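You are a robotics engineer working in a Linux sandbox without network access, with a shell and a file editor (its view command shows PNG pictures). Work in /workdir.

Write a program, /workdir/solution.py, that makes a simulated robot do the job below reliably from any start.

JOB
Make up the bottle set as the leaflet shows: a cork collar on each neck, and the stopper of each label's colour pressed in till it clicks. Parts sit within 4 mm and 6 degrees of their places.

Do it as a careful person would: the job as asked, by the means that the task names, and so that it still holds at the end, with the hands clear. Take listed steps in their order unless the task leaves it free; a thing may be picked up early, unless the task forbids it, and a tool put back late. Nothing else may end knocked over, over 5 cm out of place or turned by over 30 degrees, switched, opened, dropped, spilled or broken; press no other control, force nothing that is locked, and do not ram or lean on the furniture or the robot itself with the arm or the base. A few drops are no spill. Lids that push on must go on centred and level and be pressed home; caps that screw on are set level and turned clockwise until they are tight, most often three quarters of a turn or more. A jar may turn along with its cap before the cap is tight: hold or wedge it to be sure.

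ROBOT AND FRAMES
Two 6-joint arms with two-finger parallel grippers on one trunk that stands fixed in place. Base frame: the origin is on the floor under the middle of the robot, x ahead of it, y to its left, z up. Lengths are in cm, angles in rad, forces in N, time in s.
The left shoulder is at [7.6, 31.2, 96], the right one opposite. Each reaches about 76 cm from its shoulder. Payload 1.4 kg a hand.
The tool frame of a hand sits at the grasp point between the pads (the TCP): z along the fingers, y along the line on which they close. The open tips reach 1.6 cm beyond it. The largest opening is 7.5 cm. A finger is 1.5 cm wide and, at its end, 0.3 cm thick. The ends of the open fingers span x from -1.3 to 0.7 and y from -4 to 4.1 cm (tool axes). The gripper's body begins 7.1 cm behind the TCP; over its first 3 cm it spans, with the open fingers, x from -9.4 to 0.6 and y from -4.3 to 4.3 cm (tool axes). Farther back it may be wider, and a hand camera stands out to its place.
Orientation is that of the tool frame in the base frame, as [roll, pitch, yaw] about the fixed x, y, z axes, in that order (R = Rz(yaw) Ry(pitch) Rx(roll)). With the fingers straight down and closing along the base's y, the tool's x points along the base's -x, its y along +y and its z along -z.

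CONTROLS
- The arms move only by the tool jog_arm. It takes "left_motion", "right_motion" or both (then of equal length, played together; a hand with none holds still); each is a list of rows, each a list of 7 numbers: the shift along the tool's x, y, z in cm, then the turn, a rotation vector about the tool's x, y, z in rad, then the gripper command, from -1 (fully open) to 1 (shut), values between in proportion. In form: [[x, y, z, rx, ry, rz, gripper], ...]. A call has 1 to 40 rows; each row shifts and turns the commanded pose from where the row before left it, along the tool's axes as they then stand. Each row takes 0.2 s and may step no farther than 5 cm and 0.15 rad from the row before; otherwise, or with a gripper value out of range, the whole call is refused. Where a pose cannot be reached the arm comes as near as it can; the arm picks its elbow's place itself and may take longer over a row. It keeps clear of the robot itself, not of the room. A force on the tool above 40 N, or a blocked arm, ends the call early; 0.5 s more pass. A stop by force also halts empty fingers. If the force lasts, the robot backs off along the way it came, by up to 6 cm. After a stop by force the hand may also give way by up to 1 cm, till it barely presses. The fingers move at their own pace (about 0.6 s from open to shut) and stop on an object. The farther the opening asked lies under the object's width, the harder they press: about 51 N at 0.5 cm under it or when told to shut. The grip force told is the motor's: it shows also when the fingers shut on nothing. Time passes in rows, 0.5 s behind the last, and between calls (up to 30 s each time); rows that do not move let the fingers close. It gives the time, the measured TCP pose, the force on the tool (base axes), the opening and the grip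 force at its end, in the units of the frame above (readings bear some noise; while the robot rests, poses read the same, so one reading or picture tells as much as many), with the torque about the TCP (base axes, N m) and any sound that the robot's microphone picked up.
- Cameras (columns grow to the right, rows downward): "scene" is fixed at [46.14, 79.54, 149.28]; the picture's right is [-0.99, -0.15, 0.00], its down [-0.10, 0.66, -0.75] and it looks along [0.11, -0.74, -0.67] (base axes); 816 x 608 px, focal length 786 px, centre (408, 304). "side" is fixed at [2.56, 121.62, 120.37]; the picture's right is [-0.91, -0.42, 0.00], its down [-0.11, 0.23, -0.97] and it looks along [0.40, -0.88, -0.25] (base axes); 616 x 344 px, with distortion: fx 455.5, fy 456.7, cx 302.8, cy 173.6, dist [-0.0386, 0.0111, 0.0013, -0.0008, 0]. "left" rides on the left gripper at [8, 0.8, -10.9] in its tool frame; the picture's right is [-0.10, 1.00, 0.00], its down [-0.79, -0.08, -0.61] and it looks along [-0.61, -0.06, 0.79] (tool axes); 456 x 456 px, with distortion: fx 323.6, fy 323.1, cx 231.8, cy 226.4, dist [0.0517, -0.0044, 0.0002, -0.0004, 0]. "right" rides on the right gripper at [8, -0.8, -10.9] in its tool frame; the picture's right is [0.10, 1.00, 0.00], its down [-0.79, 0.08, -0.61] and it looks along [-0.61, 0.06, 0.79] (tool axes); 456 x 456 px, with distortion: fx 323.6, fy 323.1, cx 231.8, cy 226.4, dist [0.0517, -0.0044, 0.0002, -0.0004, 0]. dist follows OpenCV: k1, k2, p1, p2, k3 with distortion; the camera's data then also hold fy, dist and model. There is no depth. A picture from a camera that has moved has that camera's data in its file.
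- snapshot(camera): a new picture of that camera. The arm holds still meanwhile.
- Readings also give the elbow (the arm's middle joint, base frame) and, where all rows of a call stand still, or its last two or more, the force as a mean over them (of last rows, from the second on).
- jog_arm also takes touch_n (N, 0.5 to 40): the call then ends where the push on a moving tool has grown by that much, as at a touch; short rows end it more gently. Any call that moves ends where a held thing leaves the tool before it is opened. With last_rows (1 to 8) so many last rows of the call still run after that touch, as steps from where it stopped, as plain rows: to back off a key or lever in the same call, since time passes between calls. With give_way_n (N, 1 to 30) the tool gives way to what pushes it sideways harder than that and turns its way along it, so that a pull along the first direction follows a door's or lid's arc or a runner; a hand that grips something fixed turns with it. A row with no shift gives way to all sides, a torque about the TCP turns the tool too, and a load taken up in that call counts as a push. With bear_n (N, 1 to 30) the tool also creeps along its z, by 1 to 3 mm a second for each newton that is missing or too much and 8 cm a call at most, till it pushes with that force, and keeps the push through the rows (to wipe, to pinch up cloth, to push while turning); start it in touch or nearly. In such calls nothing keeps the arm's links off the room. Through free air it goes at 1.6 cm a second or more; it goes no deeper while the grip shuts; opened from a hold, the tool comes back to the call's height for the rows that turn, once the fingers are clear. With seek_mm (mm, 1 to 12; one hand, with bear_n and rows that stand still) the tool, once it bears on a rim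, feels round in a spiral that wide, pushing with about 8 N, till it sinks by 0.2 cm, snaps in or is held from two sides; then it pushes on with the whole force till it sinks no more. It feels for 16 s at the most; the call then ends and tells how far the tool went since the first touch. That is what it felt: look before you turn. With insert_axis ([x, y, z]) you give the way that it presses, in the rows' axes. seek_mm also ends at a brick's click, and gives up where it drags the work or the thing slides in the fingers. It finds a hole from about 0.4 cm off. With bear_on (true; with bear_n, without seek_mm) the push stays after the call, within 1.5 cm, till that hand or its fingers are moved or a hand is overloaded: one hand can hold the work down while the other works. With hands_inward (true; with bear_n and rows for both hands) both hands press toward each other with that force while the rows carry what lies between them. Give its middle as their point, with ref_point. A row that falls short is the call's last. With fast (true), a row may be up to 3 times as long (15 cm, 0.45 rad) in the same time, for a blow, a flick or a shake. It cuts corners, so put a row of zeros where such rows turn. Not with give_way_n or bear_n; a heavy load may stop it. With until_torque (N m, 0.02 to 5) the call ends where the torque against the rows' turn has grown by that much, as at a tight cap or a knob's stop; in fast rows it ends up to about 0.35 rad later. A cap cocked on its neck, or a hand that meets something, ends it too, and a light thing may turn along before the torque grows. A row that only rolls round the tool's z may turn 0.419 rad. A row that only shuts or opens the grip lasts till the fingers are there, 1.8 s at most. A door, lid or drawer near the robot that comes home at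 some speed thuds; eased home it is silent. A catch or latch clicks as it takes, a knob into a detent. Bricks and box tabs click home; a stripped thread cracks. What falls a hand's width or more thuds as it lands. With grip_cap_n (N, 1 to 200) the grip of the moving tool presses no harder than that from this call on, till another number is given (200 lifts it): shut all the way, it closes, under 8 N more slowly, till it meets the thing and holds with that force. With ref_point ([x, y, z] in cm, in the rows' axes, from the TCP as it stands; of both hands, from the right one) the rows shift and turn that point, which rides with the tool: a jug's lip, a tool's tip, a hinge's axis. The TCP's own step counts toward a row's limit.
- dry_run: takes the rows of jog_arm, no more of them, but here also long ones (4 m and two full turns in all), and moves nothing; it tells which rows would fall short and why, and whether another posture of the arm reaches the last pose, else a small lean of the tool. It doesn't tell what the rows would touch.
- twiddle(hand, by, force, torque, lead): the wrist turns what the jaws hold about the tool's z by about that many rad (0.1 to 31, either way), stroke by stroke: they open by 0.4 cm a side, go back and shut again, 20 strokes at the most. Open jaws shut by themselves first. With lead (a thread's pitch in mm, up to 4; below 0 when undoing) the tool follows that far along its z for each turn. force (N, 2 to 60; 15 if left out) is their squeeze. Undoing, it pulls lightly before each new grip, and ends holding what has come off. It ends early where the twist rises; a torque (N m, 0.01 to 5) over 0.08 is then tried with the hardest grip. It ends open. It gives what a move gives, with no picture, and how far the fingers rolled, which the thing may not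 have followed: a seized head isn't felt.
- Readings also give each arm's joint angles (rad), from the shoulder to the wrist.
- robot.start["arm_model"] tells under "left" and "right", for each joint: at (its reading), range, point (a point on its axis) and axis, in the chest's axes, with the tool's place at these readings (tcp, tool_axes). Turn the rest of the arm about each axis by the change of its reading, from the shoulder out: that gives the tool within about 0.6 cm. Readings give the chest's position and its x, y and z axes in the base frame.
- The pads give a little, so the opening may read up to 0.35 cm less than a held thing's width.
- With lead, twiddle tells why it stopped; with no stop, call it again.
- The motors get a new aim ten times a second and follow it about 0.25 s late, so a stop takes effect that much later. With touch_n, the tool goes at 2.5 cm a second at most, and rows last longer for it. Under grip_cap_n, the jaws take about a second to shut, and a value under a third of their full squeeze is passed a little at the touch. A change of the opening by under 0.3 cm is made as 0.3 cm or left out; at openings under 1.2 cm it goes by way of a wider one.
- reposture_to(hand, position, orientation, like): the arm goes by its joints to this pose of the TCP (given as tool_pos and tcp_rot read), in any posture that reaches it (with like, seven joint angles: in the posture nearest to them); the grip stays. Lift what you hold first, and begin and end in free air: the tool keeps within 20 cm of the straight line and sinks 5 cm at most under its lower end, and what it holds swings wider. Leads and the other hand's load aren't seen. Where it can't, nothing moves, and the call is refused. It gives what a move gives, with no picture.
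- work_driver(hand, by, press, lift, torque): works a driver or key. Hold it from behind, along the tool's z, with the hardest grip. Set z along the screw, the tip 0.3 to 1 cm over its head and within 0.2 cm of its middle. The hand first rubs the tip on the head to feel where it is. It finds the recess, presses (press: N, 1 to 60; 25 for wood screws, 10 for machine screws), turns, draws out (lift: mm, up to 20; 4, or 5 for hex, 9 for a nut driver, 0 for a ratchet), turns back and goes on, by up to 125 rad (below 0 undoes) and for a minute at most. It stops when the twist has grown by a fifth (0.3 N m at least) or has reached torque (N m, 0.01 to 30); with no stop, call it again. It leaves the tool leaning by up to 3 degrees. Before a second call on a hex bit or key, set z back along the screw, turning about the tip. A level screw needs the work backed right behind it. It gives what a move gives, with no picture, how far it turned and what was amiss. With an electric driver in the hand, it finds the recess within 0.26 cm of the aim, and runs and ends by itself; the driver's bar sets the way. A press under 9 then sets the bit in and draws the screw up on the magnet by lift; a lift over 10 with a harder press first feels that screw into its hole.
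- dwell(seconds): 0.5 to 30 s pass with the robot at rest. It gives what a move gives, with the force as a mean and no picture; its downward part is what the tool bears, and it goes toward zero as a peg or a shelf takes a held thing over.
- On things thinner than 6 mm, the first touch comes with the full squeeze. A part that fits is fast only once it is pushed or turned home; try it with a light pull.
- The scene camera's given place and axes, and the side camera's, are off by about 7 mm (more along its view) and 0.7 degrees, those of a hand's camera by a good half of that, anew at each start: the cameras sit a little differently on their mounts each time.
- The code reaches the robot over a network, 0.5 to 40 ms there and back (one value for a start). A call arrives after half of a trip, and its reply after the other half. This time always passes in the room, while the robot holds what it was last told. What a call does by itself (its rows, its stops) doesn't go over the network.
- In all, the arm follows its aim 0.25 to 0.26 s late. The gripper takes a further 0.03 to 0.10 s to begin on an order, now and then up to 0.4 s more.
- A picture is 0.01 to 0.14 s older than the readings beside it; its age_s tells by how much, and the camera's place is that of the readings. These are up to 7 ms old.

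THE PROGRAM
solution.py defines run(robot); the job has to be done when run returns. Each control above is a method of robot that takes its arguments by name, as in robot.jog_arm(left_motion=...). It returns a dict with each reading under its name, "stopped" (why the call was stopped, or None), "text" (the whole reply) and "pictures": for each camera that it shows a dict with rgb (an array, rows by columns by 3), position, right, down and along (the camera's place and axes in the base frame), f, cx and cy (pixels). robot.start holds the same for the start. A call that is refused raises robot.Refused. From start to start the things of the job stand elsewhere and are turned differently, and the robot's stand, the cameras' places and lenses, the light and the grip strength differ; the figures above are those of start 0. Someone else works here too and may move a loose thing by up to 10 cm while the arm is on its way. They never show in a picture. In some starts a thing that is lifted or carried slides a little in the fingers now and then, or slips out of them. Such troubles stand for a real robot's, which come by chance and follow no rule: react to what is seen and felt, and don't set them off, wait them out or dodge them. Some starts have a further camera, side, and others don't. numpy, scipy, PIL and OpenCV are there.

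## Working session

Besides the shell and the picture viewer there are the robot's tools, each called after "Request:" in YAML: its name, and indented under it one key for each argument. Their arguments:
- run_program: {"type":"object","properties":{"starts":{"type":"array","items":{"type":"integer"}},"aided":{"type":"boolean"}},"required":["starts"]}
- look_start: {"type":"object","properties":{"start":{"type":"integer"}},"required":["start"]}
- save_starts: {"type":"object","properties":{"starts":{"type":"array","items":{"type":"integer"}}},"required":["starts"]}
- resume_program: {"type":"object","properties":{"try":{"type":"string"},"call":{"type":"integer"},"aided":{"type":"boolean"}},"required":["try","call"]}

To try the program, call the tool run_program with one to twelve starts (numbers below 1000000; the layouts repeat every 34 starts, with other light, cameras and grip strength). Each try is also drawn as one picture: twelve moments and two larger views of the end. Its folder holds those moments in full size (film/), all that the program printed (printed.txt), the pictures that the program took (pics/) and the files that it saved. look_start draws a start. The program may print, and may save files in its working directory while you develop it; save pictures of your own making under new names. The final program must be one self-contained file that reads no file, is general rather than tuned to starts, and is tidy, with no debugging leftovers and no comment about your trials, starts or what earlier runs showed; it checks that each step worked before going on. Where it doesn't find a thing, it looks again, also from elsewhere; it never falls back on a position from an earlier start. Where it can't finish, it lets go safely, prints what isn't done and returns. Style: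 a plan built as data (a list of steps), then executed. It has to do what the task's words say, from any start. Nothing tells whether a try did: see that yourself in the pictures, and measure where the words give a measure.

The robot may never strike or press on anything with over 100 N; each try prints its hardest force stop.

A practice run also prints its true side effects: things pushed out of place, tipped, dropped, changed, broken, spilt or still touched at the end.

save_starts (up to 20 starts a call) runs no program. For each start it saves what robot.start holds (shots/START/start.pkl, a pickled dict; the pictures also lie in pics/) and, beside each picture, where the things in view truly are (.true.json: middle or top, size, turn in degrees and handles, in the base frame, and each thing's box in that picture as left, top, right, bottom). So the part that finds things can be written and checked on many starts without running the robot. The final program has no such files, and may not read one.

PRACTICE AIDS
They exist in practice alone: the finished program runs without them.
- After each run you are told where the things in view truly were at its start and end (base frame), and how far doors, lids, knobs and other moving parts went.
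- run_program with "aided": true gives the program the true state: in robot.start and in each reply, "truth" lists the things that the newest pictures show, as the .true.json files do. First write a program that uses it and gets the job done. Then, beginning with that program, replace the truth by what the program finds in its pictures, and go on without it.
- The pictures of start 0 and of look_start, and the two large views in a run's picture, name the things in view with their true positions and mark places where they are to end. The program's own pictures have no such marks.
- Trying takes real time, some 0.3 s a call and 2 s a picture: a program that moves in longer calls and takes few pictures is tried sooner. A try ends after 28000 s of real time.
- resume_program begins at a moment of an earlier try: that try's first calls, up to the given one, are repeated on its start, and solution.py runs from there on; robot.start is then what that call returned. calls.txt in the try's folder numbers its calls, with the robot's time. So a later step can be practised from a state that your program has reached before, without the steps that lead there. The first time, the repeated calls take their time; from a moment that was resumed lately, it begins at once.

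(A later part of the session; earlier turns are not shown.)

View /workdir/tmp/l.png

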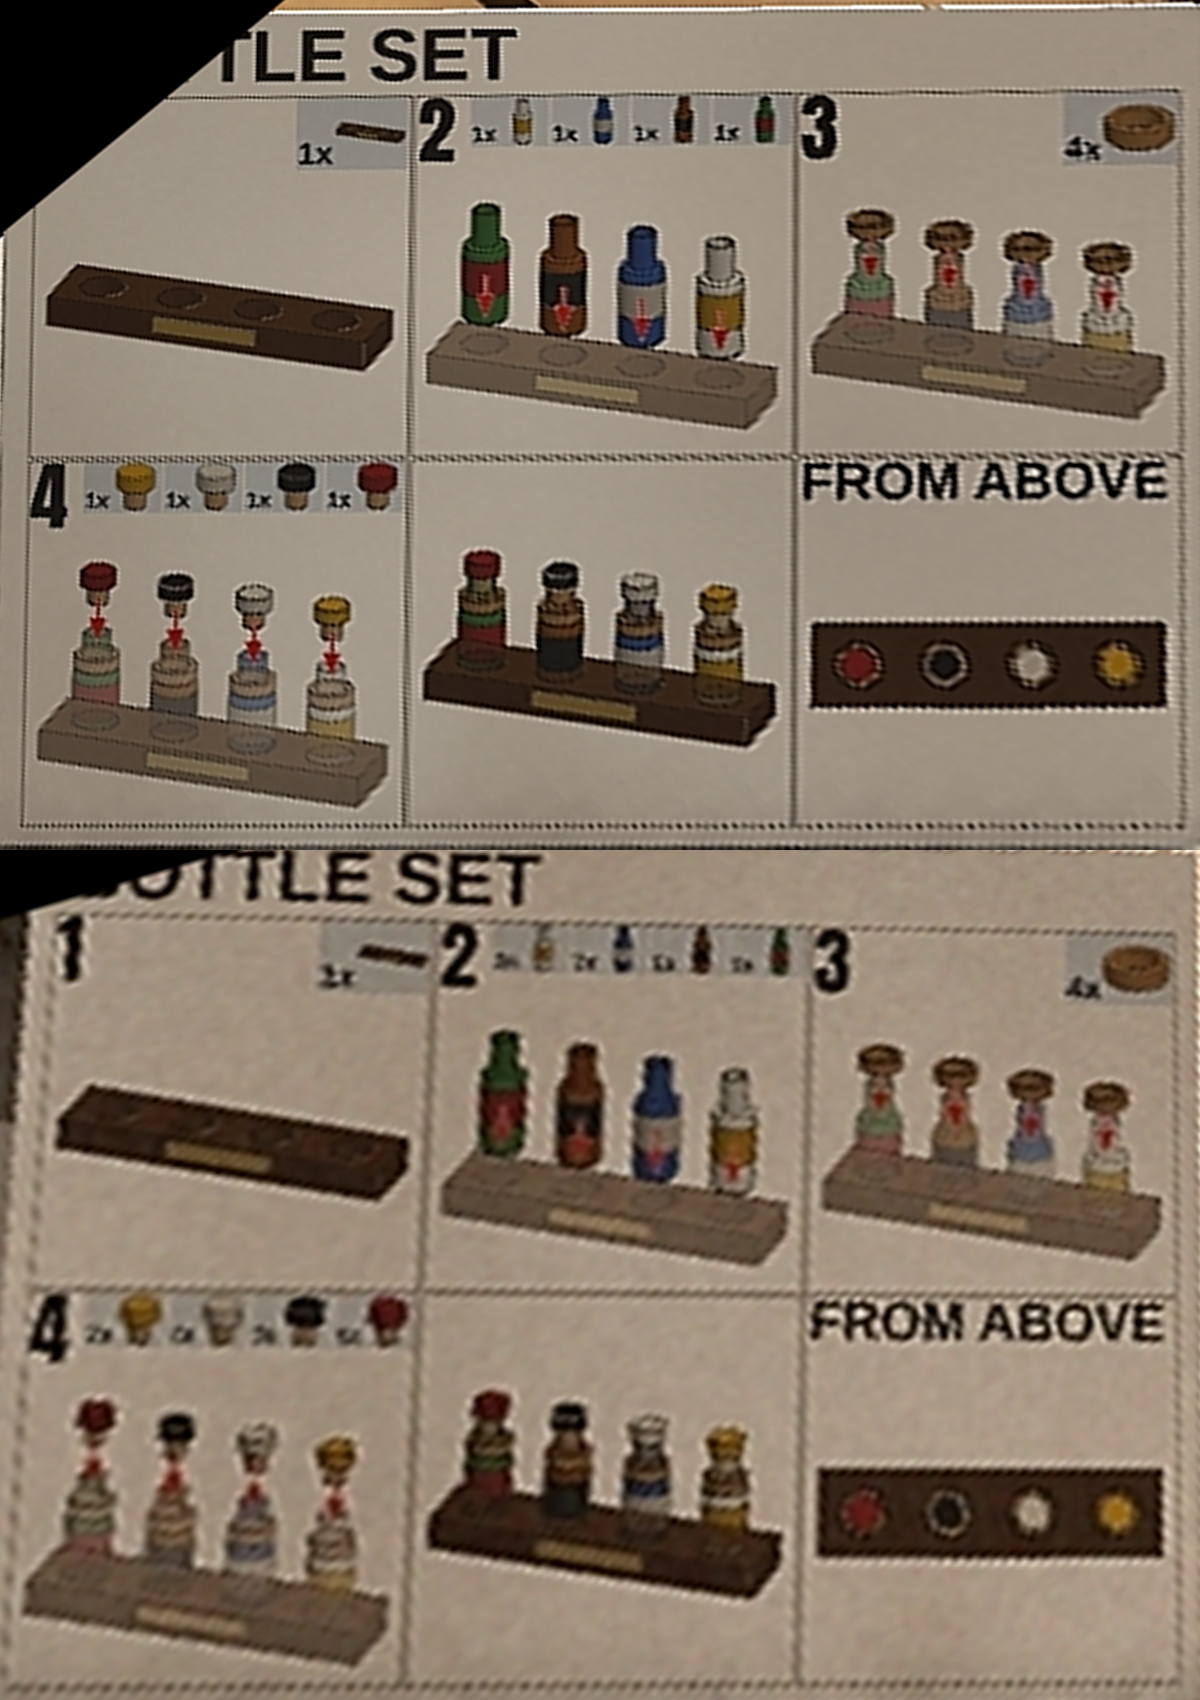

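View /workdir/tmp/m1.png

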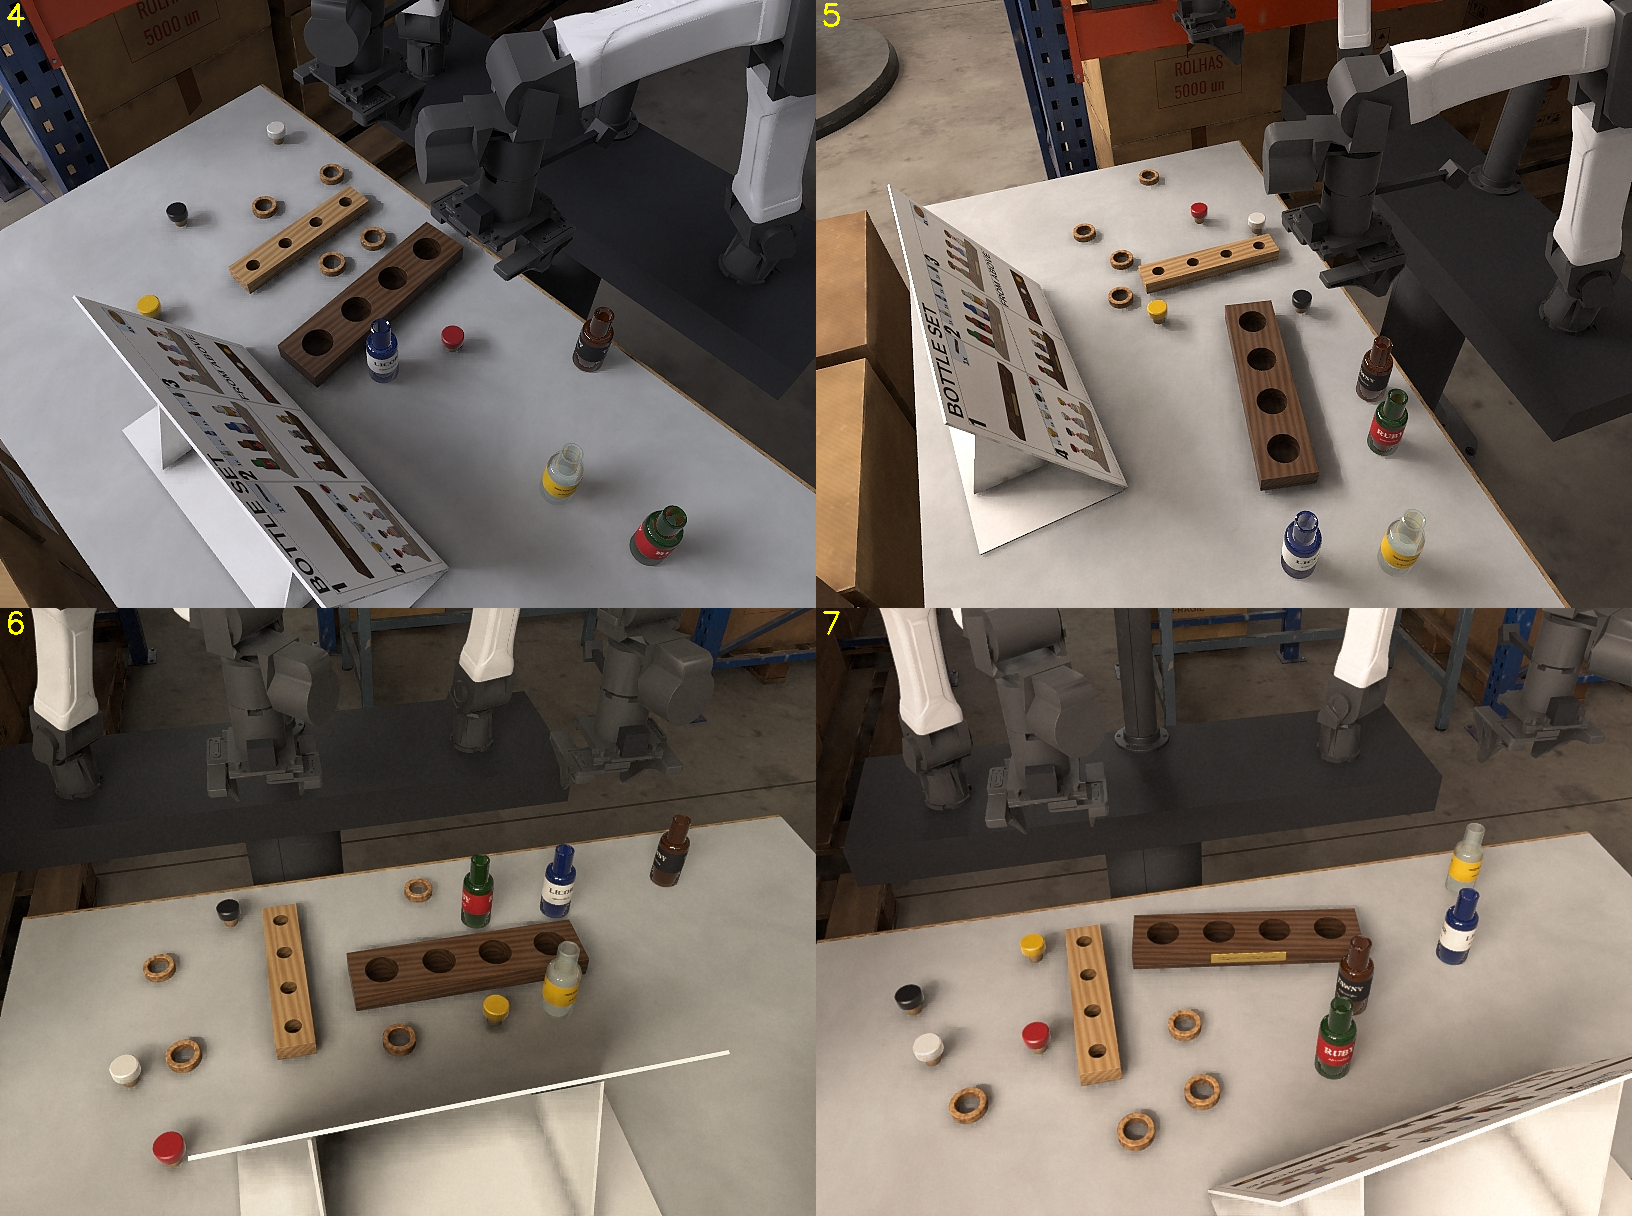

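View /workdir/tmp/m2.png

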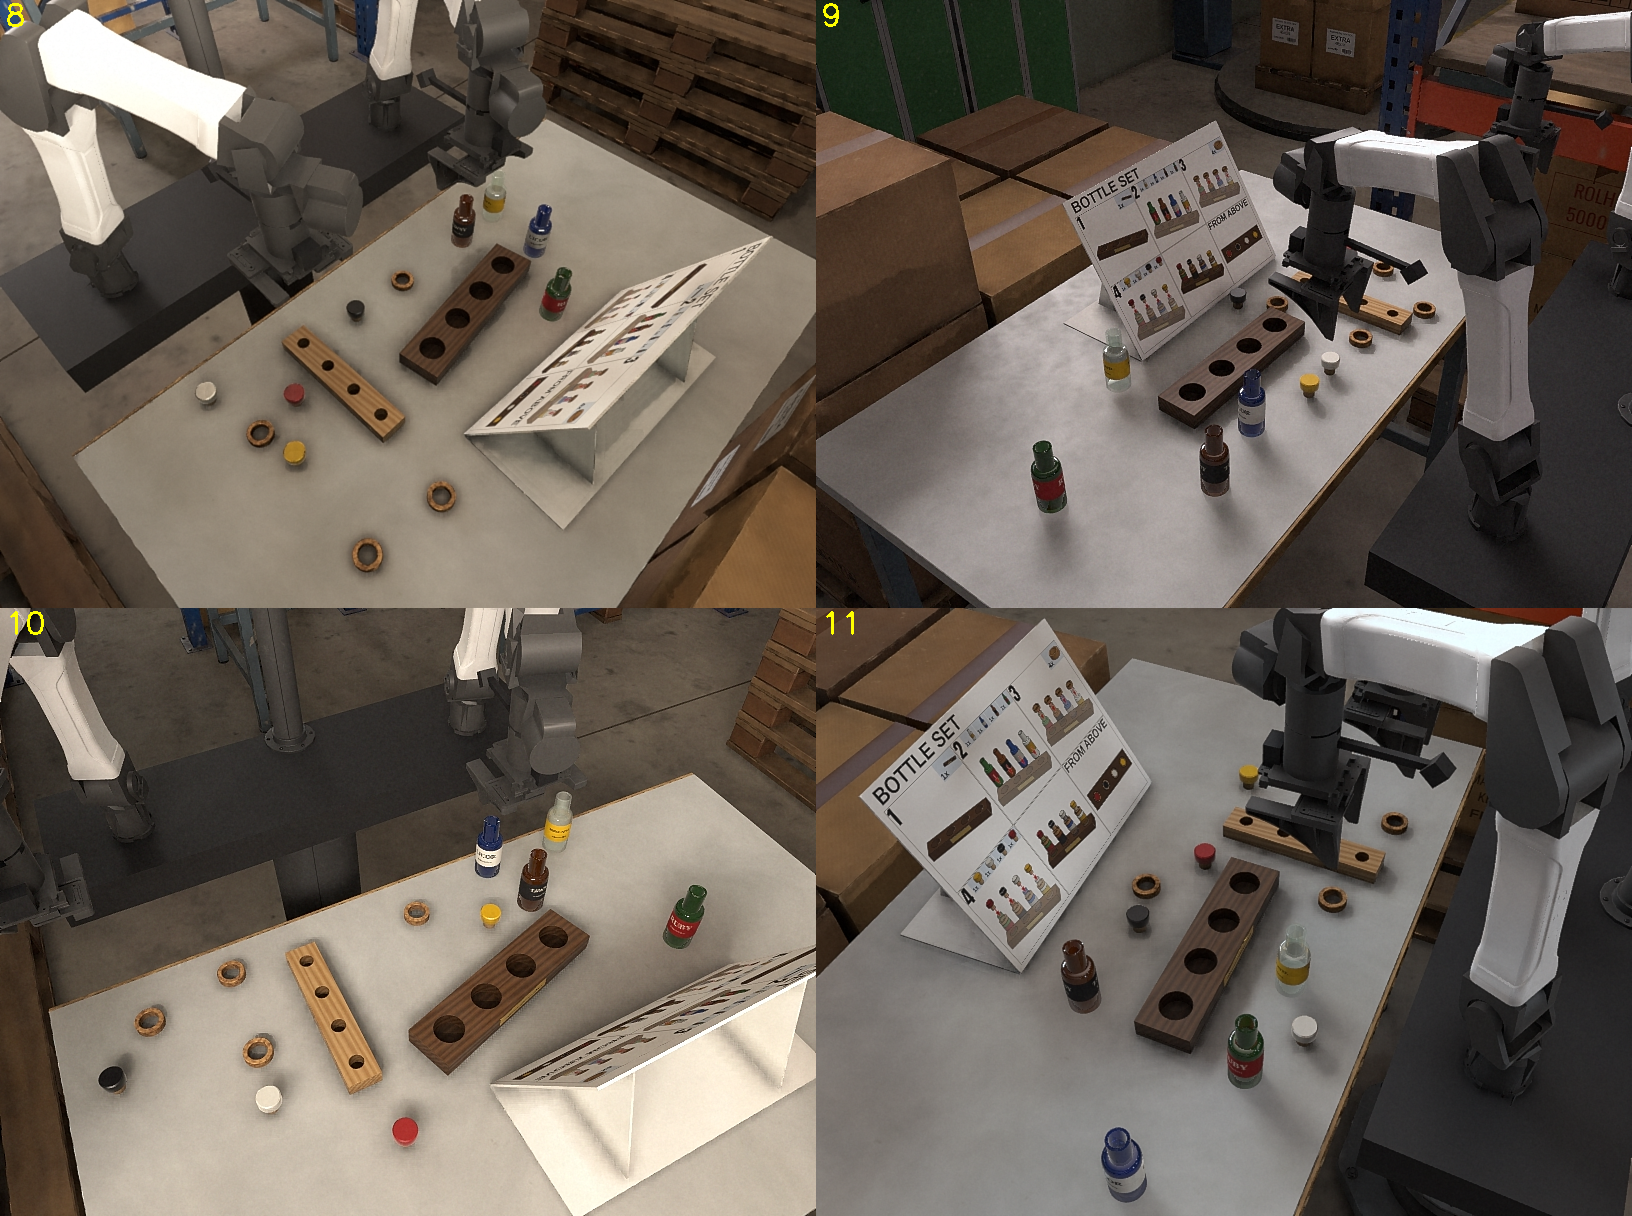

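```bash
cd /workdir; python3 - <<'E'
import pickle,json,numpy as np,glob
from PIL import Image, ImageDraw
S=4
M=Image.new('RGB',(7*240,5*400),'white');d=ImageDraw.Draw(M)
allt={}
for i in range(40):
    th={}
    for f in glob.glob(f'shots/{i}/pics/*.true.json'):
        for t in json.load(open(f))['things']:
            th[(t['name'],tuple(t['centre']))]=t
    th=list(th.values()); allt[i]=th
    st=[t for t in th if 'stand' in t['name']][0]
    print(i,len(th),st['centre'],st['yaw'],st['size'],set(t['name'] for t in th if t['tilt']), set(tuple(t['size']) for t in th)-{(31,7.6,3),(4.2,4.2,11.2),(4.1,4.1,1.3),(3.2,3.2,3.4)}, set(t['foot_top_z'][0] for t in th))
for k in ['stand','l bottle','collar','stopper']:
    P=np.array([t['centre'] for th in allt.values() for t in th if k in t['name']])
    print(k,P.min(0),P.max(0))
    for sh in (31.2,-31.2):
        r=np.hypot(P[:,0]-6,P[:,1]-sh*30/31.2); print('  ',sh,r.min(),r.max())
    r=np.minimum(np.hypot(P[:,0]-6,P[:,1]-30),np.hypot(P[:,0]-6,P[:,1]+30));print('  best',r.min(),r.max())
pickle.dump(allt,open('tmp/allt.pkl','wb'))
print(set(t['name'] for th in allt.values() for t in th))
import cv2
W,H=420,260
M=np.full((H*7,W*5,3),255,np.uint8)
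col={'green':(0,150,0),'brown':(120,60,20),'blue':(0,0,255),'clear':(0,200,200),'red':(255,0,0),'black':(0,0,0),'white':(170,170,170),'yellow':(230,200,0),'cork':(230,140,60)}
for i in range(35):
    ox,oy=(i%5)*W,(i//5)*H
    f=lambda p:(int(ox+(55-p[1])*4),int(oy+(90-p[0])*4))
    cv2.rectangle(M,(ox,oy),(ox+W,oy+H),(0,0,0));cv2.putText(M,str(i),(ox+5,oy+20),0,.7,(0,0,0),2)
    for t in allt[i]:
        c=np.array(t['centre'][:2])
        if 'stand' in t['name']:
            a=np.radians(t['yaw']);u=np.array([np.cos(a),np.sin(a)]);v=np.array([-u[1],u[0]])
            cv2.polylines(M,[np.array([f(c+15.5*u*p+3.8*v*q) for p,q in[(1,1),(1,-1),(-1,-1),(-1,1)]])],True,(80,40,0),2)
            cv2.line(M,f(c-3.8*v-4*u),f(c-3.8*v+4*u),(255,200,0),4)
        else:
            cv2.circle(M,f(c),int(t['size'][0]*2),col[t['name'].split()[0]],-1 if 'stopper' in t['name'] else 2)
cv2.imwrite('tmp/lay.png',M[...,::-1])
E
```

```text
0 13 [56.3, 14.0, 75.5] -88.0 [31.0, 7.6, 3.0] set() set() {74.0}
1 14 [33.8, 9.8, 75.5] 18.0 [31.0, 7.6, 3.0] set() {(4.8, 24.4, 2.4)} {74.0}
2 14 [49.9, 7.0, 75.5] 107.0 [31.0, 7.6, 3.0] set() {(4.8, 24.4, 2.4)} {74.0}
3 14 [48.7, 18.8, 75.5] -87.0 [31.0, 7.6, 3.0] set() {(4.8, 24.4, 2.4)} {74.0}
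4 15 [40.1, -6.3, 75.5] 3.0 [31.0, 7.6, 3.0] set() {(42.0, 19.3, 26.5), (4.8, 24.4, 2.4)} {74.0}
5 14 [46.1, 19.5, 75.5] -102.0 [31.0, 7.6, 3.0] set() {(4.8, 24.4, 2.4)} {74.0}
6 14 [43.0, 20.0, 75.5] -90.0 [31.0, 7.6, 3.0] set() {(4.8, 24.4, 2.4)} {74.0}
7 14 [34.0, 8.3, 75.5] 80.0 [31.0, 7.6, 3.0] set() {(4.8, 24.4, 2.4)} {74.0}
8 15 [45.4, 12.0, 75.5] -82.0 [31.0, 7.6, 3.0] set() {(42.0, 19.3, 26.5), (4.8, 24.4, 2.4)} {74.0}
9 14 [56.3, 13.9, 75.5] 88.0 [31.0, 7.6, 3.0] set() {(4.8, 24.4, 2.4)} {74.0}
10 15 [52.2, 10.6, 75.5] 108.0 [31.0, 7.6, 3.0] set() {(42.0, 19.3, 26.5), (4.8, 24.4, 2.4)} {74.0}
11 14 [43.7, 20.4, 75.5] -88.0 [31.0, 7.6, 3.0] set() {(4.8, 24.4, 2.4)} {74.0}
12 15 [42.2, 12.0, 75.5] -11.0 [31.0, 7.6, 3.0] {'yellow trial stopper'} {(42.0, 19.3, 26.5), (4.8, 24.4, 2.4)} {72.8, 74.0}
13 14 [46.8, 1.9, 75.5] 2.0 [31.0, 7.6, 3.0] set() {(4.8, 24.4, 2.4)} {74.0}
14 15 [39.9, 9.4, 75.5] 107.0 [31.0, 7.6, 3.0] set() {(42.0, 19.3, 26.5), (4.8, 24.4, 2.4)} {74.0}
15 14 [43.6, 20.8, 75.5] 168.0 [31.0, 7.6, 3.0] set() {(4.8, 24.4, 2.4)} {74.0}
16 15 [42.0, 21.9, 75.5] -94.0 [31.0, 7.6, 3.0] set() {(42.0, 19.3, 26.5), (4.8, 24.4, 2.4)} {74.0}
17 14 [61.0, 24.4, 75.5] 78.0 [31.0, 7.6, 3.0] set() {(4.8, 24.4, 2.4)} {74.0}
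18 15 [35.9, 13.7, 75.5] -95.0 [31.0, 7.6, 3.0] set() {(42.0, 19.3, 26.5), (4.8, 24.4, 2.4)} {74.0}
19 14 [48.9, 5.3, 75.5] -89.0 [31.0, 7.6, 3.0] set() {(4.8, 24.4, 2.4)} {74.0}
20 14 [54.2, 13.4, 75.5] 118.0 [31.0, 7.6, 3.0] set() {(4.8, 24.4, 2.4)} {74.0}
21 14 [50.6, 10.8, 75.5] -177.0 [31.0, 7.6, 3.0] set() {(4.8, 24.4, 2.4)} {74.0}
22 15 [35.7, 9.8, 75.5] 18.0 [31.0, 7.6, 3.0] {'black trial stopper'} {(42.0, 19.3, 26.5), (4.8, 24.4, 2.4)} {72.8, 74.0}
23 15 [29.5, 7.6, 75.5] 122.0 [31.0, 7.6, 3.0] set() {(42.0, 19.3, 26.5), (4.8, 24.4, 2.4)} {74.0}
24 15 [43.1, 22.6, 75.5] -92.0 [31.0, 7.6, 3.0] set() {(42.0, 19.3, 26.5), (4.8, 24.4, 2.4)} {74.0}
25 14 [47.8, 17.6, 75.5] 96.0 [31.0, 7.6, 3.0] set() {(4.8, 24.4, 2.4)} {74.0}
26 14 [43.0, 20.0, 75.5] -90.0 [31.0, 7.6, 3.0] set() {(4.8, 24.4, 2.4)} {74.0}
27 14 [57.1, -0.5, 75.5] -90.0 [31.0, 7.6, 3.0] set() {(4.8, 24.4, 2.4)} {74.0}
28 14 [38.1, 1.3, 75.5] -104.0 [31.0, 7.6, 3.0] set() {(4.8, 24.4, 2.4)} {74.0}
29 15 [37.3, 18.1, 75.5] -3.0 [31.0, 7.6, 3.0] set() {(42.0, 19.3, 26.5), (4.8, 24.4, 2.4)} {74.0}
30 15 [32.8, 4.2, 75.5] -8.0 [31.0, 7.6, 3.0] set() {(42.0, 19.3, 26.5), (4.8, 24.4, 2.4)} {74.0}
31 13 [52.9, 7.3, 75.5] -179.0 [31.0, 7.6, 3.0] set() set() {74.0}
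32 14 [52.4, 39.5, 75.5] 90.0 [31.0, 7.6, 3.0] set() {(4.8, 24.4, 2.4)} {74.0}
33 14 [49.2, 12.4, 75.5] -85.0 [31.0, 7.6, 3.0] set() {(4.8, 24.4, 2.4)} {74.0}
34 14 [56.3, 14.0, 75.5] -88.0 [31.0, 7.6, 3.0] set() {(4.8, 24.4, 2.4)} {74.0}
35 14 [33.8, 9.8, 75.5] 18.0 [31.0, 7.6, 3.0] set() {(4.8, 24.4, 2.4)} {74.0}
36 14 [49.9, 7.0, 75.5] 107.0 [31.0, 7.6, 3.0] set() {(4.8, 24.4, 2.4)} {74.0}
37 14 [48.7, 18.8, 75.5] -87.0 [31.0, 7.6, 3.0] set() {(4.8, 24.4, 2.4)} {74.0}
38 15 [40.1, -6.3, 75.5] 3.0 [31.0, 7.6, 3.0] set() {(42.0, 19.3, 26.5), (4.8, 24.4, 2.4)} {74.0}
39 14 [46.1, 19.5, 75.5] -102.0 [31.0, 7.6, 3.0] set() {(4.8, 24.4, 2.4)} {74.0}
stand [29.5 -6.3 75.5] [61.  39.5 75.5]
   31.2 32.46552017140646 59.510167198555244
   -31.2 41.527099585692234 83.56560297155762
  best 32.46552017140646 59.00389817630696
l bottle [ 21.3 -13.6  79.6] [70.  57.  79.6]
   31.2 15.430165261590687 64.01757571167468
   -31.2 24.242524621004307 99.40623722885803
  best 15.430165261590687 64.01757571167468
collar [ 21.9 -55.6  74.6] [73.4 17.7 74.6]
   31.2 24.58149710656371 102.42289783051444
   -31.2 16.53390456002453 77.43571527402585
  best 16.53390456002453 69.81403870282826
stopper [ 19.  -56.   75.2] [72.2 28.2 75.7]
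   31.2 21.57521726425947 98.7823870940564
   -31.2 14.1718029904455 73.43412013498902
  best 14.1718029904455 71.41904507902636
{'red trial stopper', 'blue trial bottle', 'black trial stopper', 'stopper holder', 'leaflet', 'yellow trial stopper', 'brown trial bottle', 'clear trial bottle', 'white trial stopper', 'cork neck collar', 'green trial bottle', 'bottle stand'}Traceback (most recent call last):
  File "<stdin>", line 37, in <module>
KeyError: 'stopper'
```

View /workdir/tmp/lay.png

```text
The path /workdir/tmp/lay.png does not exist. Please provide a valid path.
```

```bash
cd /workdir; cat > tmp/lay.py <<'E'
import pickle,numpy as np,cv2
allt=pickle.load(open('tmp/allt.pkl','rb'))
W,H=400,270
M=np.full((H*7,W*5,3),255,np.uint8)
col={'green':(0,150,0),'brown':(120,60,20),'blue':(0,0,255),'clear':(0,200,200),'red':(255,0,0),'black':(0,0,0),'white':(170,170,170),'yellow':(230,200,0),'cork':(230,140,60)}
for i in range(35):
    ox,oy=(i%5)*W,(i//5)*H
    f=lambda p:(int(ox+(62-p[1])*3.2),int(oy+(86-p[0])*3.2))
    cv2.rectangle(M,(ox,oy),(ox+W,oy+H),(0,0,0));cv2.putText(M,str(i),(ox+5,oy+20),0,.7,(0,0,0),2)
    for y in (30,-30): cv2.circle(M,f((6,y)),4,(255,0,255),-1)
    for t in allt[i]:
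        c=np.array(t['centre'][:2])
        if t['name'] in('bottle stand','stopper holder','leaflet'):
            a=np.radians(t['yaw']);u=np.array([np.cos(a),np.sin(a)]);v=np.array([-u[1],u[0]])
            cv2.polylines(M,[np.array([f(c+t['size'][0]/2*u*p+t['size'][1]/2*v*q) for p,q in[(1,1),(1,-1),(-1,-1),(-1,1)]])],True,(80,40,0),2 if 'stand' in t['name'] else 1)
            if 'stand' in t['name']:cv2.line(M,f(c-3.8*v-4*u),f(c-3.8*v+4*u),(255,200,0),4)
        else:
            cv2.circle(M,f(c),int(t['size'][0]*1.6),col[t['name'].split()[0]],-1 if 'stopper' in t['name'] else 2)
cv2.imwrite('tmp/lay.png',M[...,::-1])
for i in (12,22):
    for t in allt[i]: print(i,t)
E
python3 tmp/lay.py
```

```text
12 {'name': 'bottle stand', 'centre': [42.2, 12.0, 75.5], 'size': [31.0, 7.6, 3.0], 'yaw': -11.0, 'tilt': 0, 'foot_top_z': [74.0, 77.0], 'box': [-1, 167, 45, 317]}
12 {'name': 'green trial bottle', 'centre': [52.9, 28.1, 79.6], 'size': [4.2, 4.2, 11.2], 'yaw': 78.0, 'tilt': 0, 'foot_top_z': [74.0, 85.2], 'box': [147, 266, 162, 327]}
12 {'name': 'cork neck collar', 'centre': [54.0, -29.1, 74.6], 'size': [4.1, 4.1, 1.3], 'yaw': 11.0, 'tilt': 0, 'foot_top_z': [74.0, 75.3]}
12 {'name': 'brown trial bottle', 'centre': [29.2, 30.8, 79.6], 'size': [4.2, 4.2, 11.2], 'yaw': 27.0, 'tilt': 0, 'foot_top_z': [74.0, 85.2], 'box': [42, 86, 125, 173]}
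12 {'name': 'cork neck collar', 'centre': [30.1, -7.9, 74.6], 'size': [4.1, 4.1, 1.3], 'yaw': 128.0, 'tilt': 0, 'foot_top_z': [74.0, 75.3]}
12 {'name': 'blue trial bottle', 'centre': [40.0, 50.6, 79.6], 'size': [4.2, 4.2, 11.2], 'yaw': -120.0, 'tilt': 0, 'foot_top_z': [74.0, 85.2], 'box': [284, 161, 330, 232]}
12 {'name': 'cork neck collar', 'centre': [38.6, -41.4, 74.6], 'size': [4.1, 4.1, 1.3], 'yaw': -124.0, 'tilt': 0, 'foot_top_z': [74.0, 75.3]}
12 {'name': 'clear trial bottle', 'centre': [59.4, 36.8, 79.6], 'size': [4.2, 4.2, 11.2], 'yaw': 46.0, 'tilt': 0, 'foot_top_z': [74.0, 85.2], 'box': [199, 289, 229, 364]}
12 {'name': 'cork neck collar', 'centre': [44.9, -8.1, 74.6], 'size': [4.1, 4.1, 1.3], 'yaw': -78.0, 'tilt': 0, 'foot_top_z': [74.0, 75.3]}
12 {'name': 'red trial stopper', 'centre': [33.9, -34.1, 75.7], 'size': [3.2, 3.2, 3.4], 'yaw': 38.0, 'tilt': 0, 'foot_top_z': [74.0, 77.4]}
12 {'name': 'black trial stopper', 'centre': [47.1, -1.1, 75.7], 'size': [3.2, 3.2, 3.4], 'yaw': 110.0, 'tilt': 0, 'foot_top_z': [74.0, 77.4]}
12 {'name': 'white trial stopper', 'centre': [54.2, -21.6, 75.7], 'size': [3.2, 3.2, 3.4], 'yaw': 117.0, 'tilt': 0, 'foot_top_z': [74.0, 77.4]}
12 {'name': 'yellow trial stopper', 'centre': [42.7, -13.7, 75.4], 'size': [3.2, 3.2, 3.4], 'yaw': 175.0, 'tilt': 70, 'foot_top_z': [72.8, 78.0]}
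12 {'name': 'stopper holder', 'centre': [35.2, -19.3, 75.2], 'size': [4.8, 24.4, 2.4], 'yaw': -85.0, 'tilt': 0, 'foot_top_z': [74.0, 76.4]}
12 {'name': 'leaflet', 'centre': [72.7, -6.0, 87.3], 'size': [42.0, 19.3, 26.5], 'yaw': -92.0, 'tilt': 0, 'foot_top_z': [74.0, 100.5], 'box': [-5, 343, 76, 463]}
22 {'name': 'bottle stand', 'centre': [35.7, 9.8, 75.5], 'size': [31.0, 7.6, 3.0], 'yaw': 18.0, 'tilt': 0, 'foot_top_z': [74.0, 77.0], 'box': [148, -2, 323, 283]}
22 {'name': 'green trial bottle', 'centre': [47.0, 26.3, 79.6], 'size': [4.2, 4.2, 11.2], 'yaw': -12.0, 'tilt': 0, 'foot_top_z': [74.0, 85.2], 'box': [381, 216, 460, 298]}
22 {'name': 'cork neck collar', 'centre': [47.6, -9.8, 74.6], 'size': [4.1, 4.1, 1.3], 'yaw': -50.0, 'tilt': 0, 'foot_top_z': [74.0, 75.3]}
22 {'name': 'brown trial bottle', 'centre': [44.5, 41.9, 79.6], 'size': [4.2, 4.2, 11.2], 'yaw': 1.0, 'tilt': 0, 'foot_top_z': [74.0, 85.2]}
22 {'name': 'cork neck collar', 'centre': [39.4, -7.3, 74.6], 'size': [4.1, 4.1, 1.3], 'yaw': 9.0, 'tilt': 0, 'foot_top_z': [74.0, 75.3], 'box': [107, 201, 135, 230]}
22 {'name': 'blue trial bottle', 'centre': [31.6, 27.5, 79.6], 'size': [4.2, 4.2, 11.2], 'yaw': -148.0, 'tilt': 0, 'foot_top_z': [74.0, 85.2], 'box': [411, 83, 465, 154]}
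22 {'name': 'cork neck collar', 'centre': [40.6, -26.7, 74.6], 'size': [4.1, 4.1, 1.3], 'yaw': 9.0, 'tilt': 0, 'foot_top_z': [74.0, 75.3]}
22 {'name': 'clear trial bottle', 'centre': [35.8, 38.3, 79.6], 'size': [4.2, 4.2, 11.2], 'yaw': 1.0, 'tilt': 0, 'foot_top_z': [74.0, 85.2]}
22 {'name': 'cork neck collar', 'centre': [28.7, -30.7, 74.6], 'size': [4.1, 4.1, 1.3], 'yaw': 5.0, 'tilt': 0, 'foot_top_z': [74.0, 75.3]}
22 {'name': 'red trial stopper', 'centre': [35.1, -37.8, 75.7], 'size': [3.2, 3.2, 3.4], 'yaw': -127.0, 'tilt': 0, 'foot_top_z': [74.0, 77.4]}
22 {'name': 'black trial stopper', 'centre': [49.3, -16.3, 75.4], 'size': [3.2, 3.2, 3.4], 'yaw': -125.0, 'tilt': 70, 'foot_top_z': [72.8, 78.0]}
22 {'name': 'white trial stopper', 'centre': [28.7, -10.5, 75.7], 'size': [3.2, 3.2, 3.4], 'yaw': 148.0, 'tilt': 0, 'foot_top_z': [74.0, 77.4], 'box': [30, 126, 71, 163]}
22 {'name': 'yellow trial stopper', 'centre': [47.7, -35.4, 75.7], 'size': [3.2, 3.2, 3.4], 'yaw': -172.0, 'tilt': 0, 'foot_top_z': [74.0, 77.4]}
22 {'name': 'stopper holder', 'centre': [35.0, -18.5, 75.2], 'size': [4.8, 24.4, 2.4], 'yaw': -90.0, 'tilt': 0, 'foot_top_z': [74.0, 76.4], 'box': [-1, 127, 80, 287]}
22 {'name': 'leaflet', 'centre': [64.5, 10.5, 87.3], 'size': [42.0, 19.3, 26.5], 'yaw': -91.0, 'tilt': 0, 'foot_top_z': [74.0, 100.5], 'box': [151, 281, 468, 463]}
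```

View /workdir/tmp/lay.png

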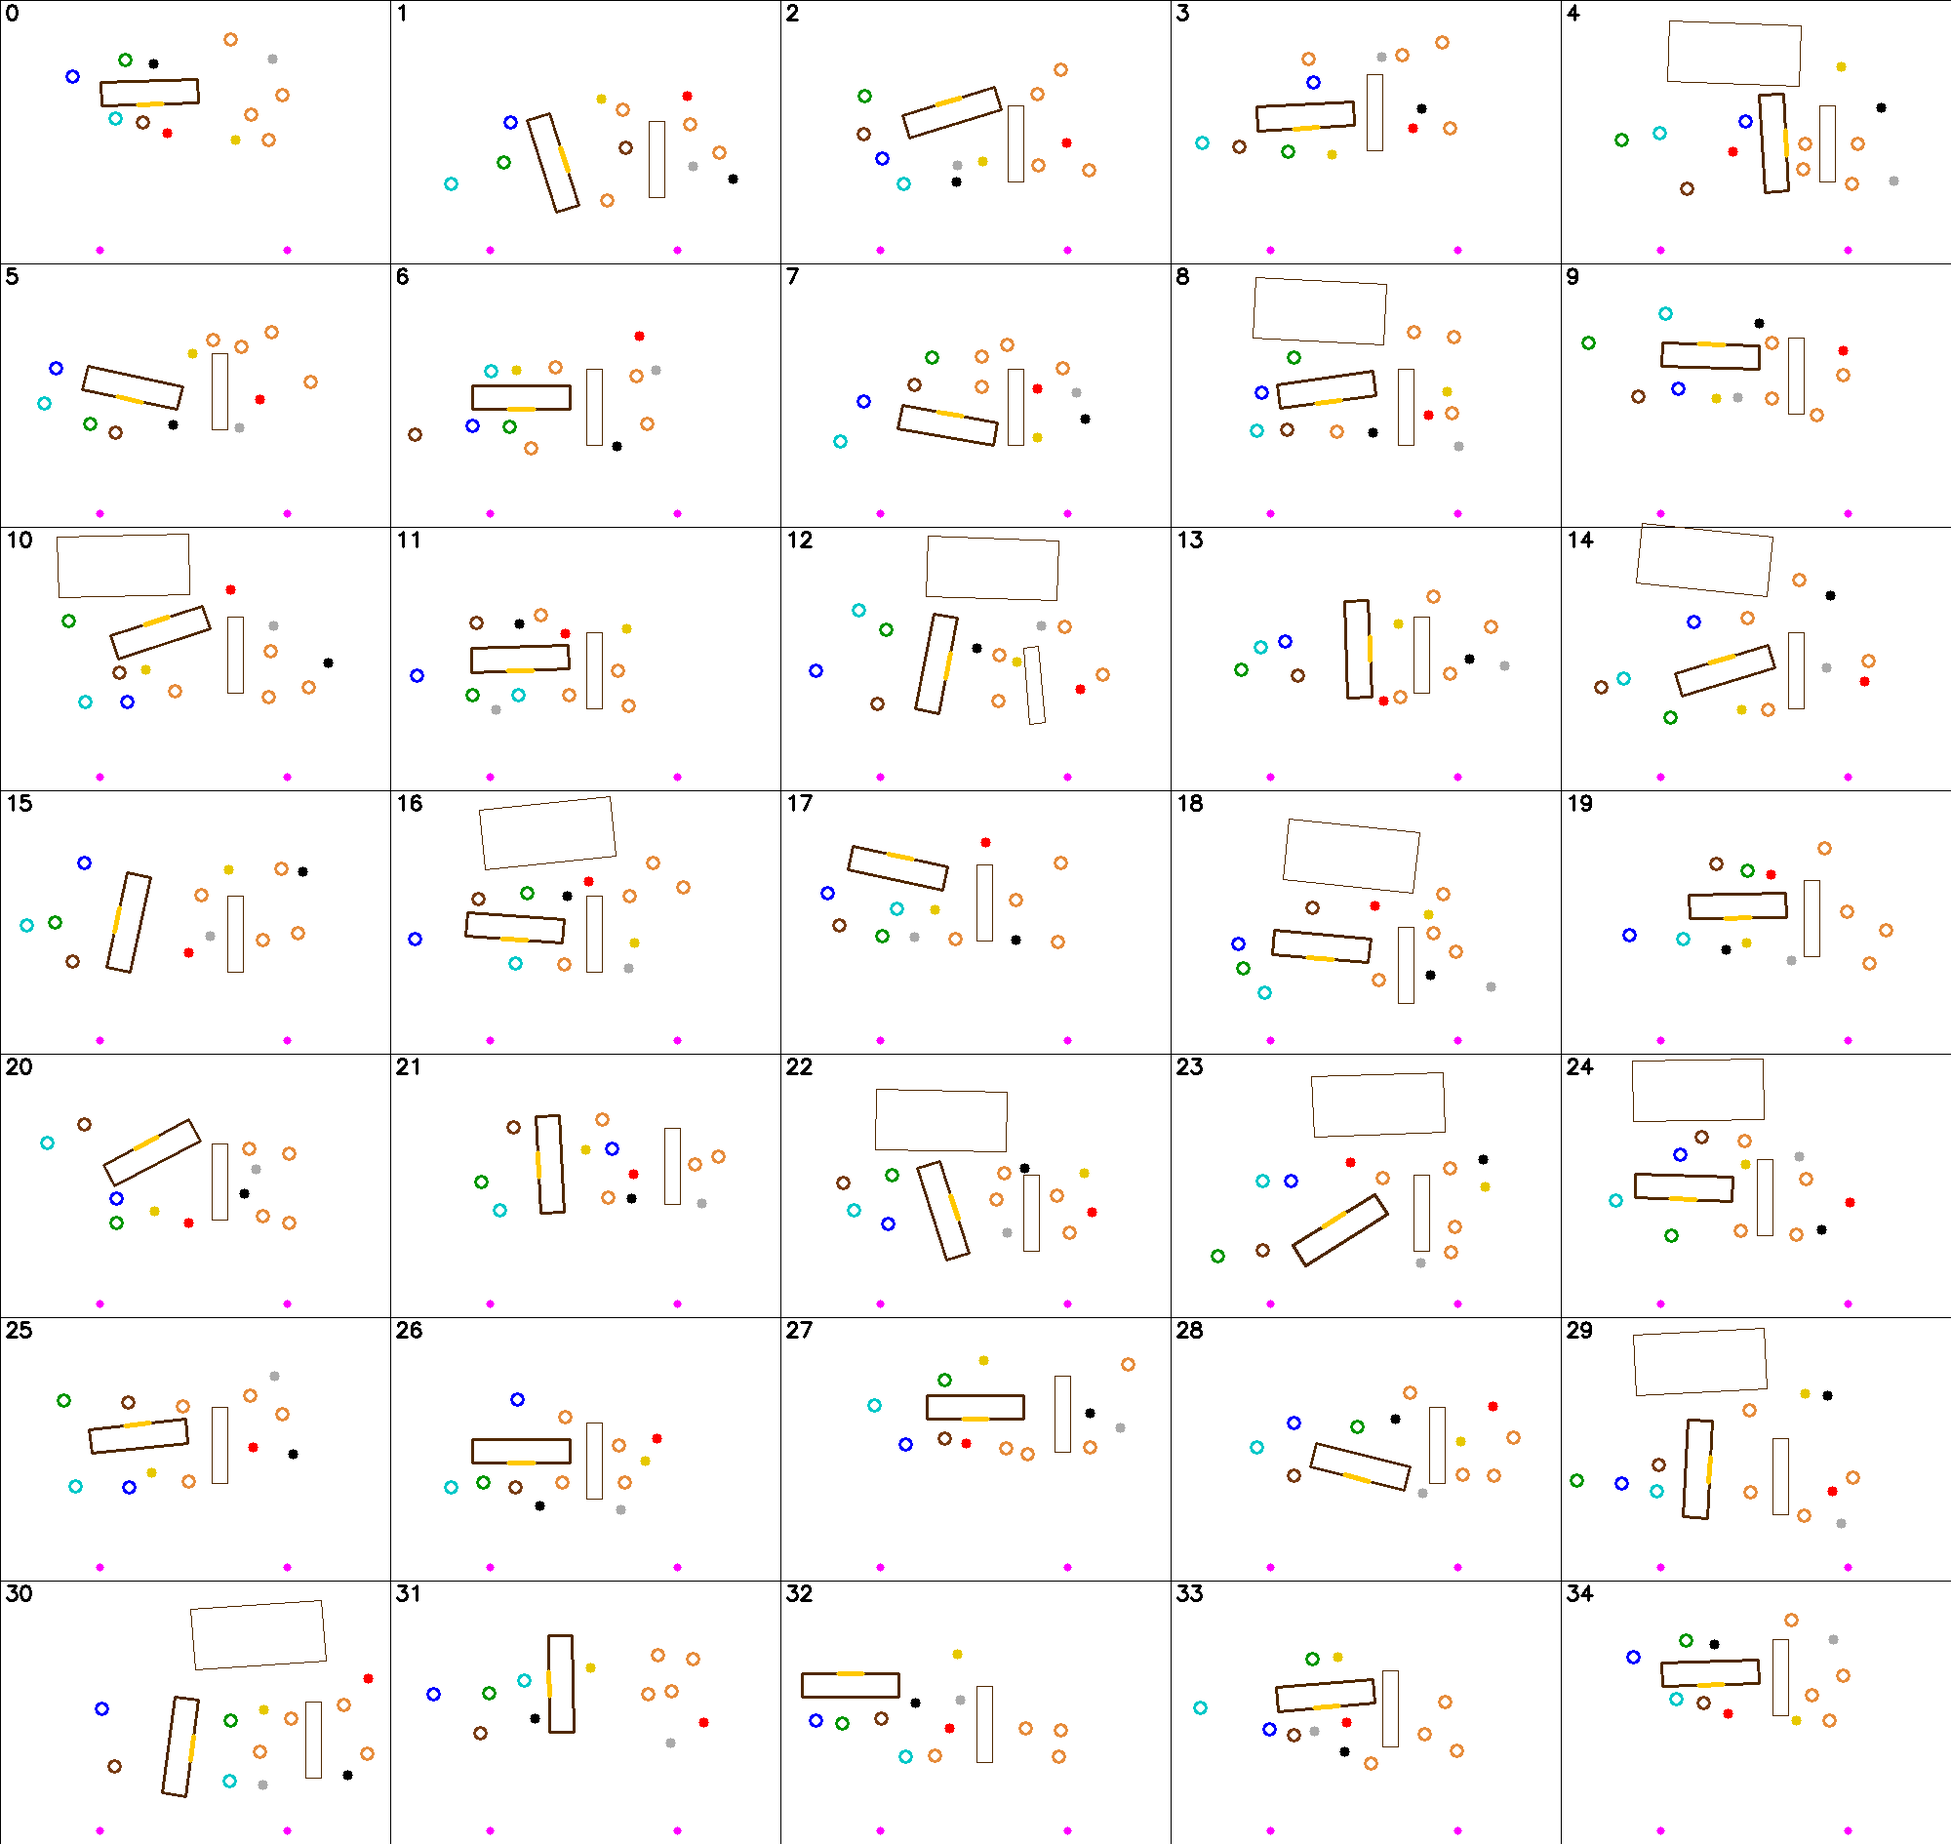

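```bash
cd /workdir; cat > solution.py <<'E'
import numpy as np, pickle, time
from scipy.spatial.transform import Rotation as Rot
LOG=[]
def pose(r,h):
    return np.array(r[h+'_tool_pos']),Rot.from_euler('xyz',r[h+'_tcp_rot']).as_matrix()
def rows(p0,R0,p1,R1,g,step=3.0,rot=0.12):
    rv=Rot.from_matrix(R0.T@R1).as_rotvec()
    n=max(1,int(np.ceil(max(np.linalg.norm(p1-p0)/step,np.linalg.norm(rv)/rot))))
    out=[];R=R0
    for i in range(n):
        out.append([*map(float,R.T@(p1-p0)/n),*map(float,rv/n),g]);R=R@Rot.from_rotvec(rv/n).as_matrix()
    return out
def down(yaw,pitch=0):
    return Rot.from_euler('z',yaw).as_matrix()@Rot.from_euler('y',pitch).as_matrix()@np.diag([-1.,1,-1])
def run(robot):
    r=robot.start
    h='left'
    p,R=pose(r,h)
    def show(tag,r):
        q,Q=pose(r,h)
        print(tag,r['t'],'err',np.round(q-p,2),np.round(np.degrees(Rot.from_matrix(Q@R.T).as_rotvec()),2),'F',r[h+'_contact_force'],r['stopped'],list(r['pictures']))
    def go(p1,R1,g=-1):
        nonlocal p,R
        r=robot.jog_arm(**{h+'_motion':rows(p,R,np.array(p1,float),R1,g)})
        p,R=np.array(p1,float),R1
        show('go %s'%np.round(p,2),r)
        return r
    r=go([40,20,99],down(0))
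    print(r['text']); print(r.keys())
    r=robot.dwell(seconds=1);show('dwell',r)
    r=robot.snapshot(camera='left');print(r['text'],r.keys())
    for d in ([.1,0,0],)*6+([-.1,0,0],)*10+([0,.1,0],)*6+([0,-.1,0],)*10+([0,0,.1],)*8+([0,0,-.1],)*10:
        go(p+d,R)
    print(robot.dry_run(left_motion=[[-30,0,10,0,0,0,-1]])['text'])
    for P,yaw in (([40,20,99],0),([45,14,92],0),([50,5,92],-.5),([50,5,92],.5),([55,-10,92],-.6),([40,25,95],0)):
        go(P,down(yaw))
        r=robot.snapshot(camera='left');LOG.append(r)
    for g in (-.5,0,.5,1):
        go(p,R,g);LOG.append(robot.snapshot(camera='left'))
    LOG.append(robot.snapshot(camera='scene'))
    pickle.dump(LOG,open('log.pkl','wb'))
E
```

```text
(no output)
```

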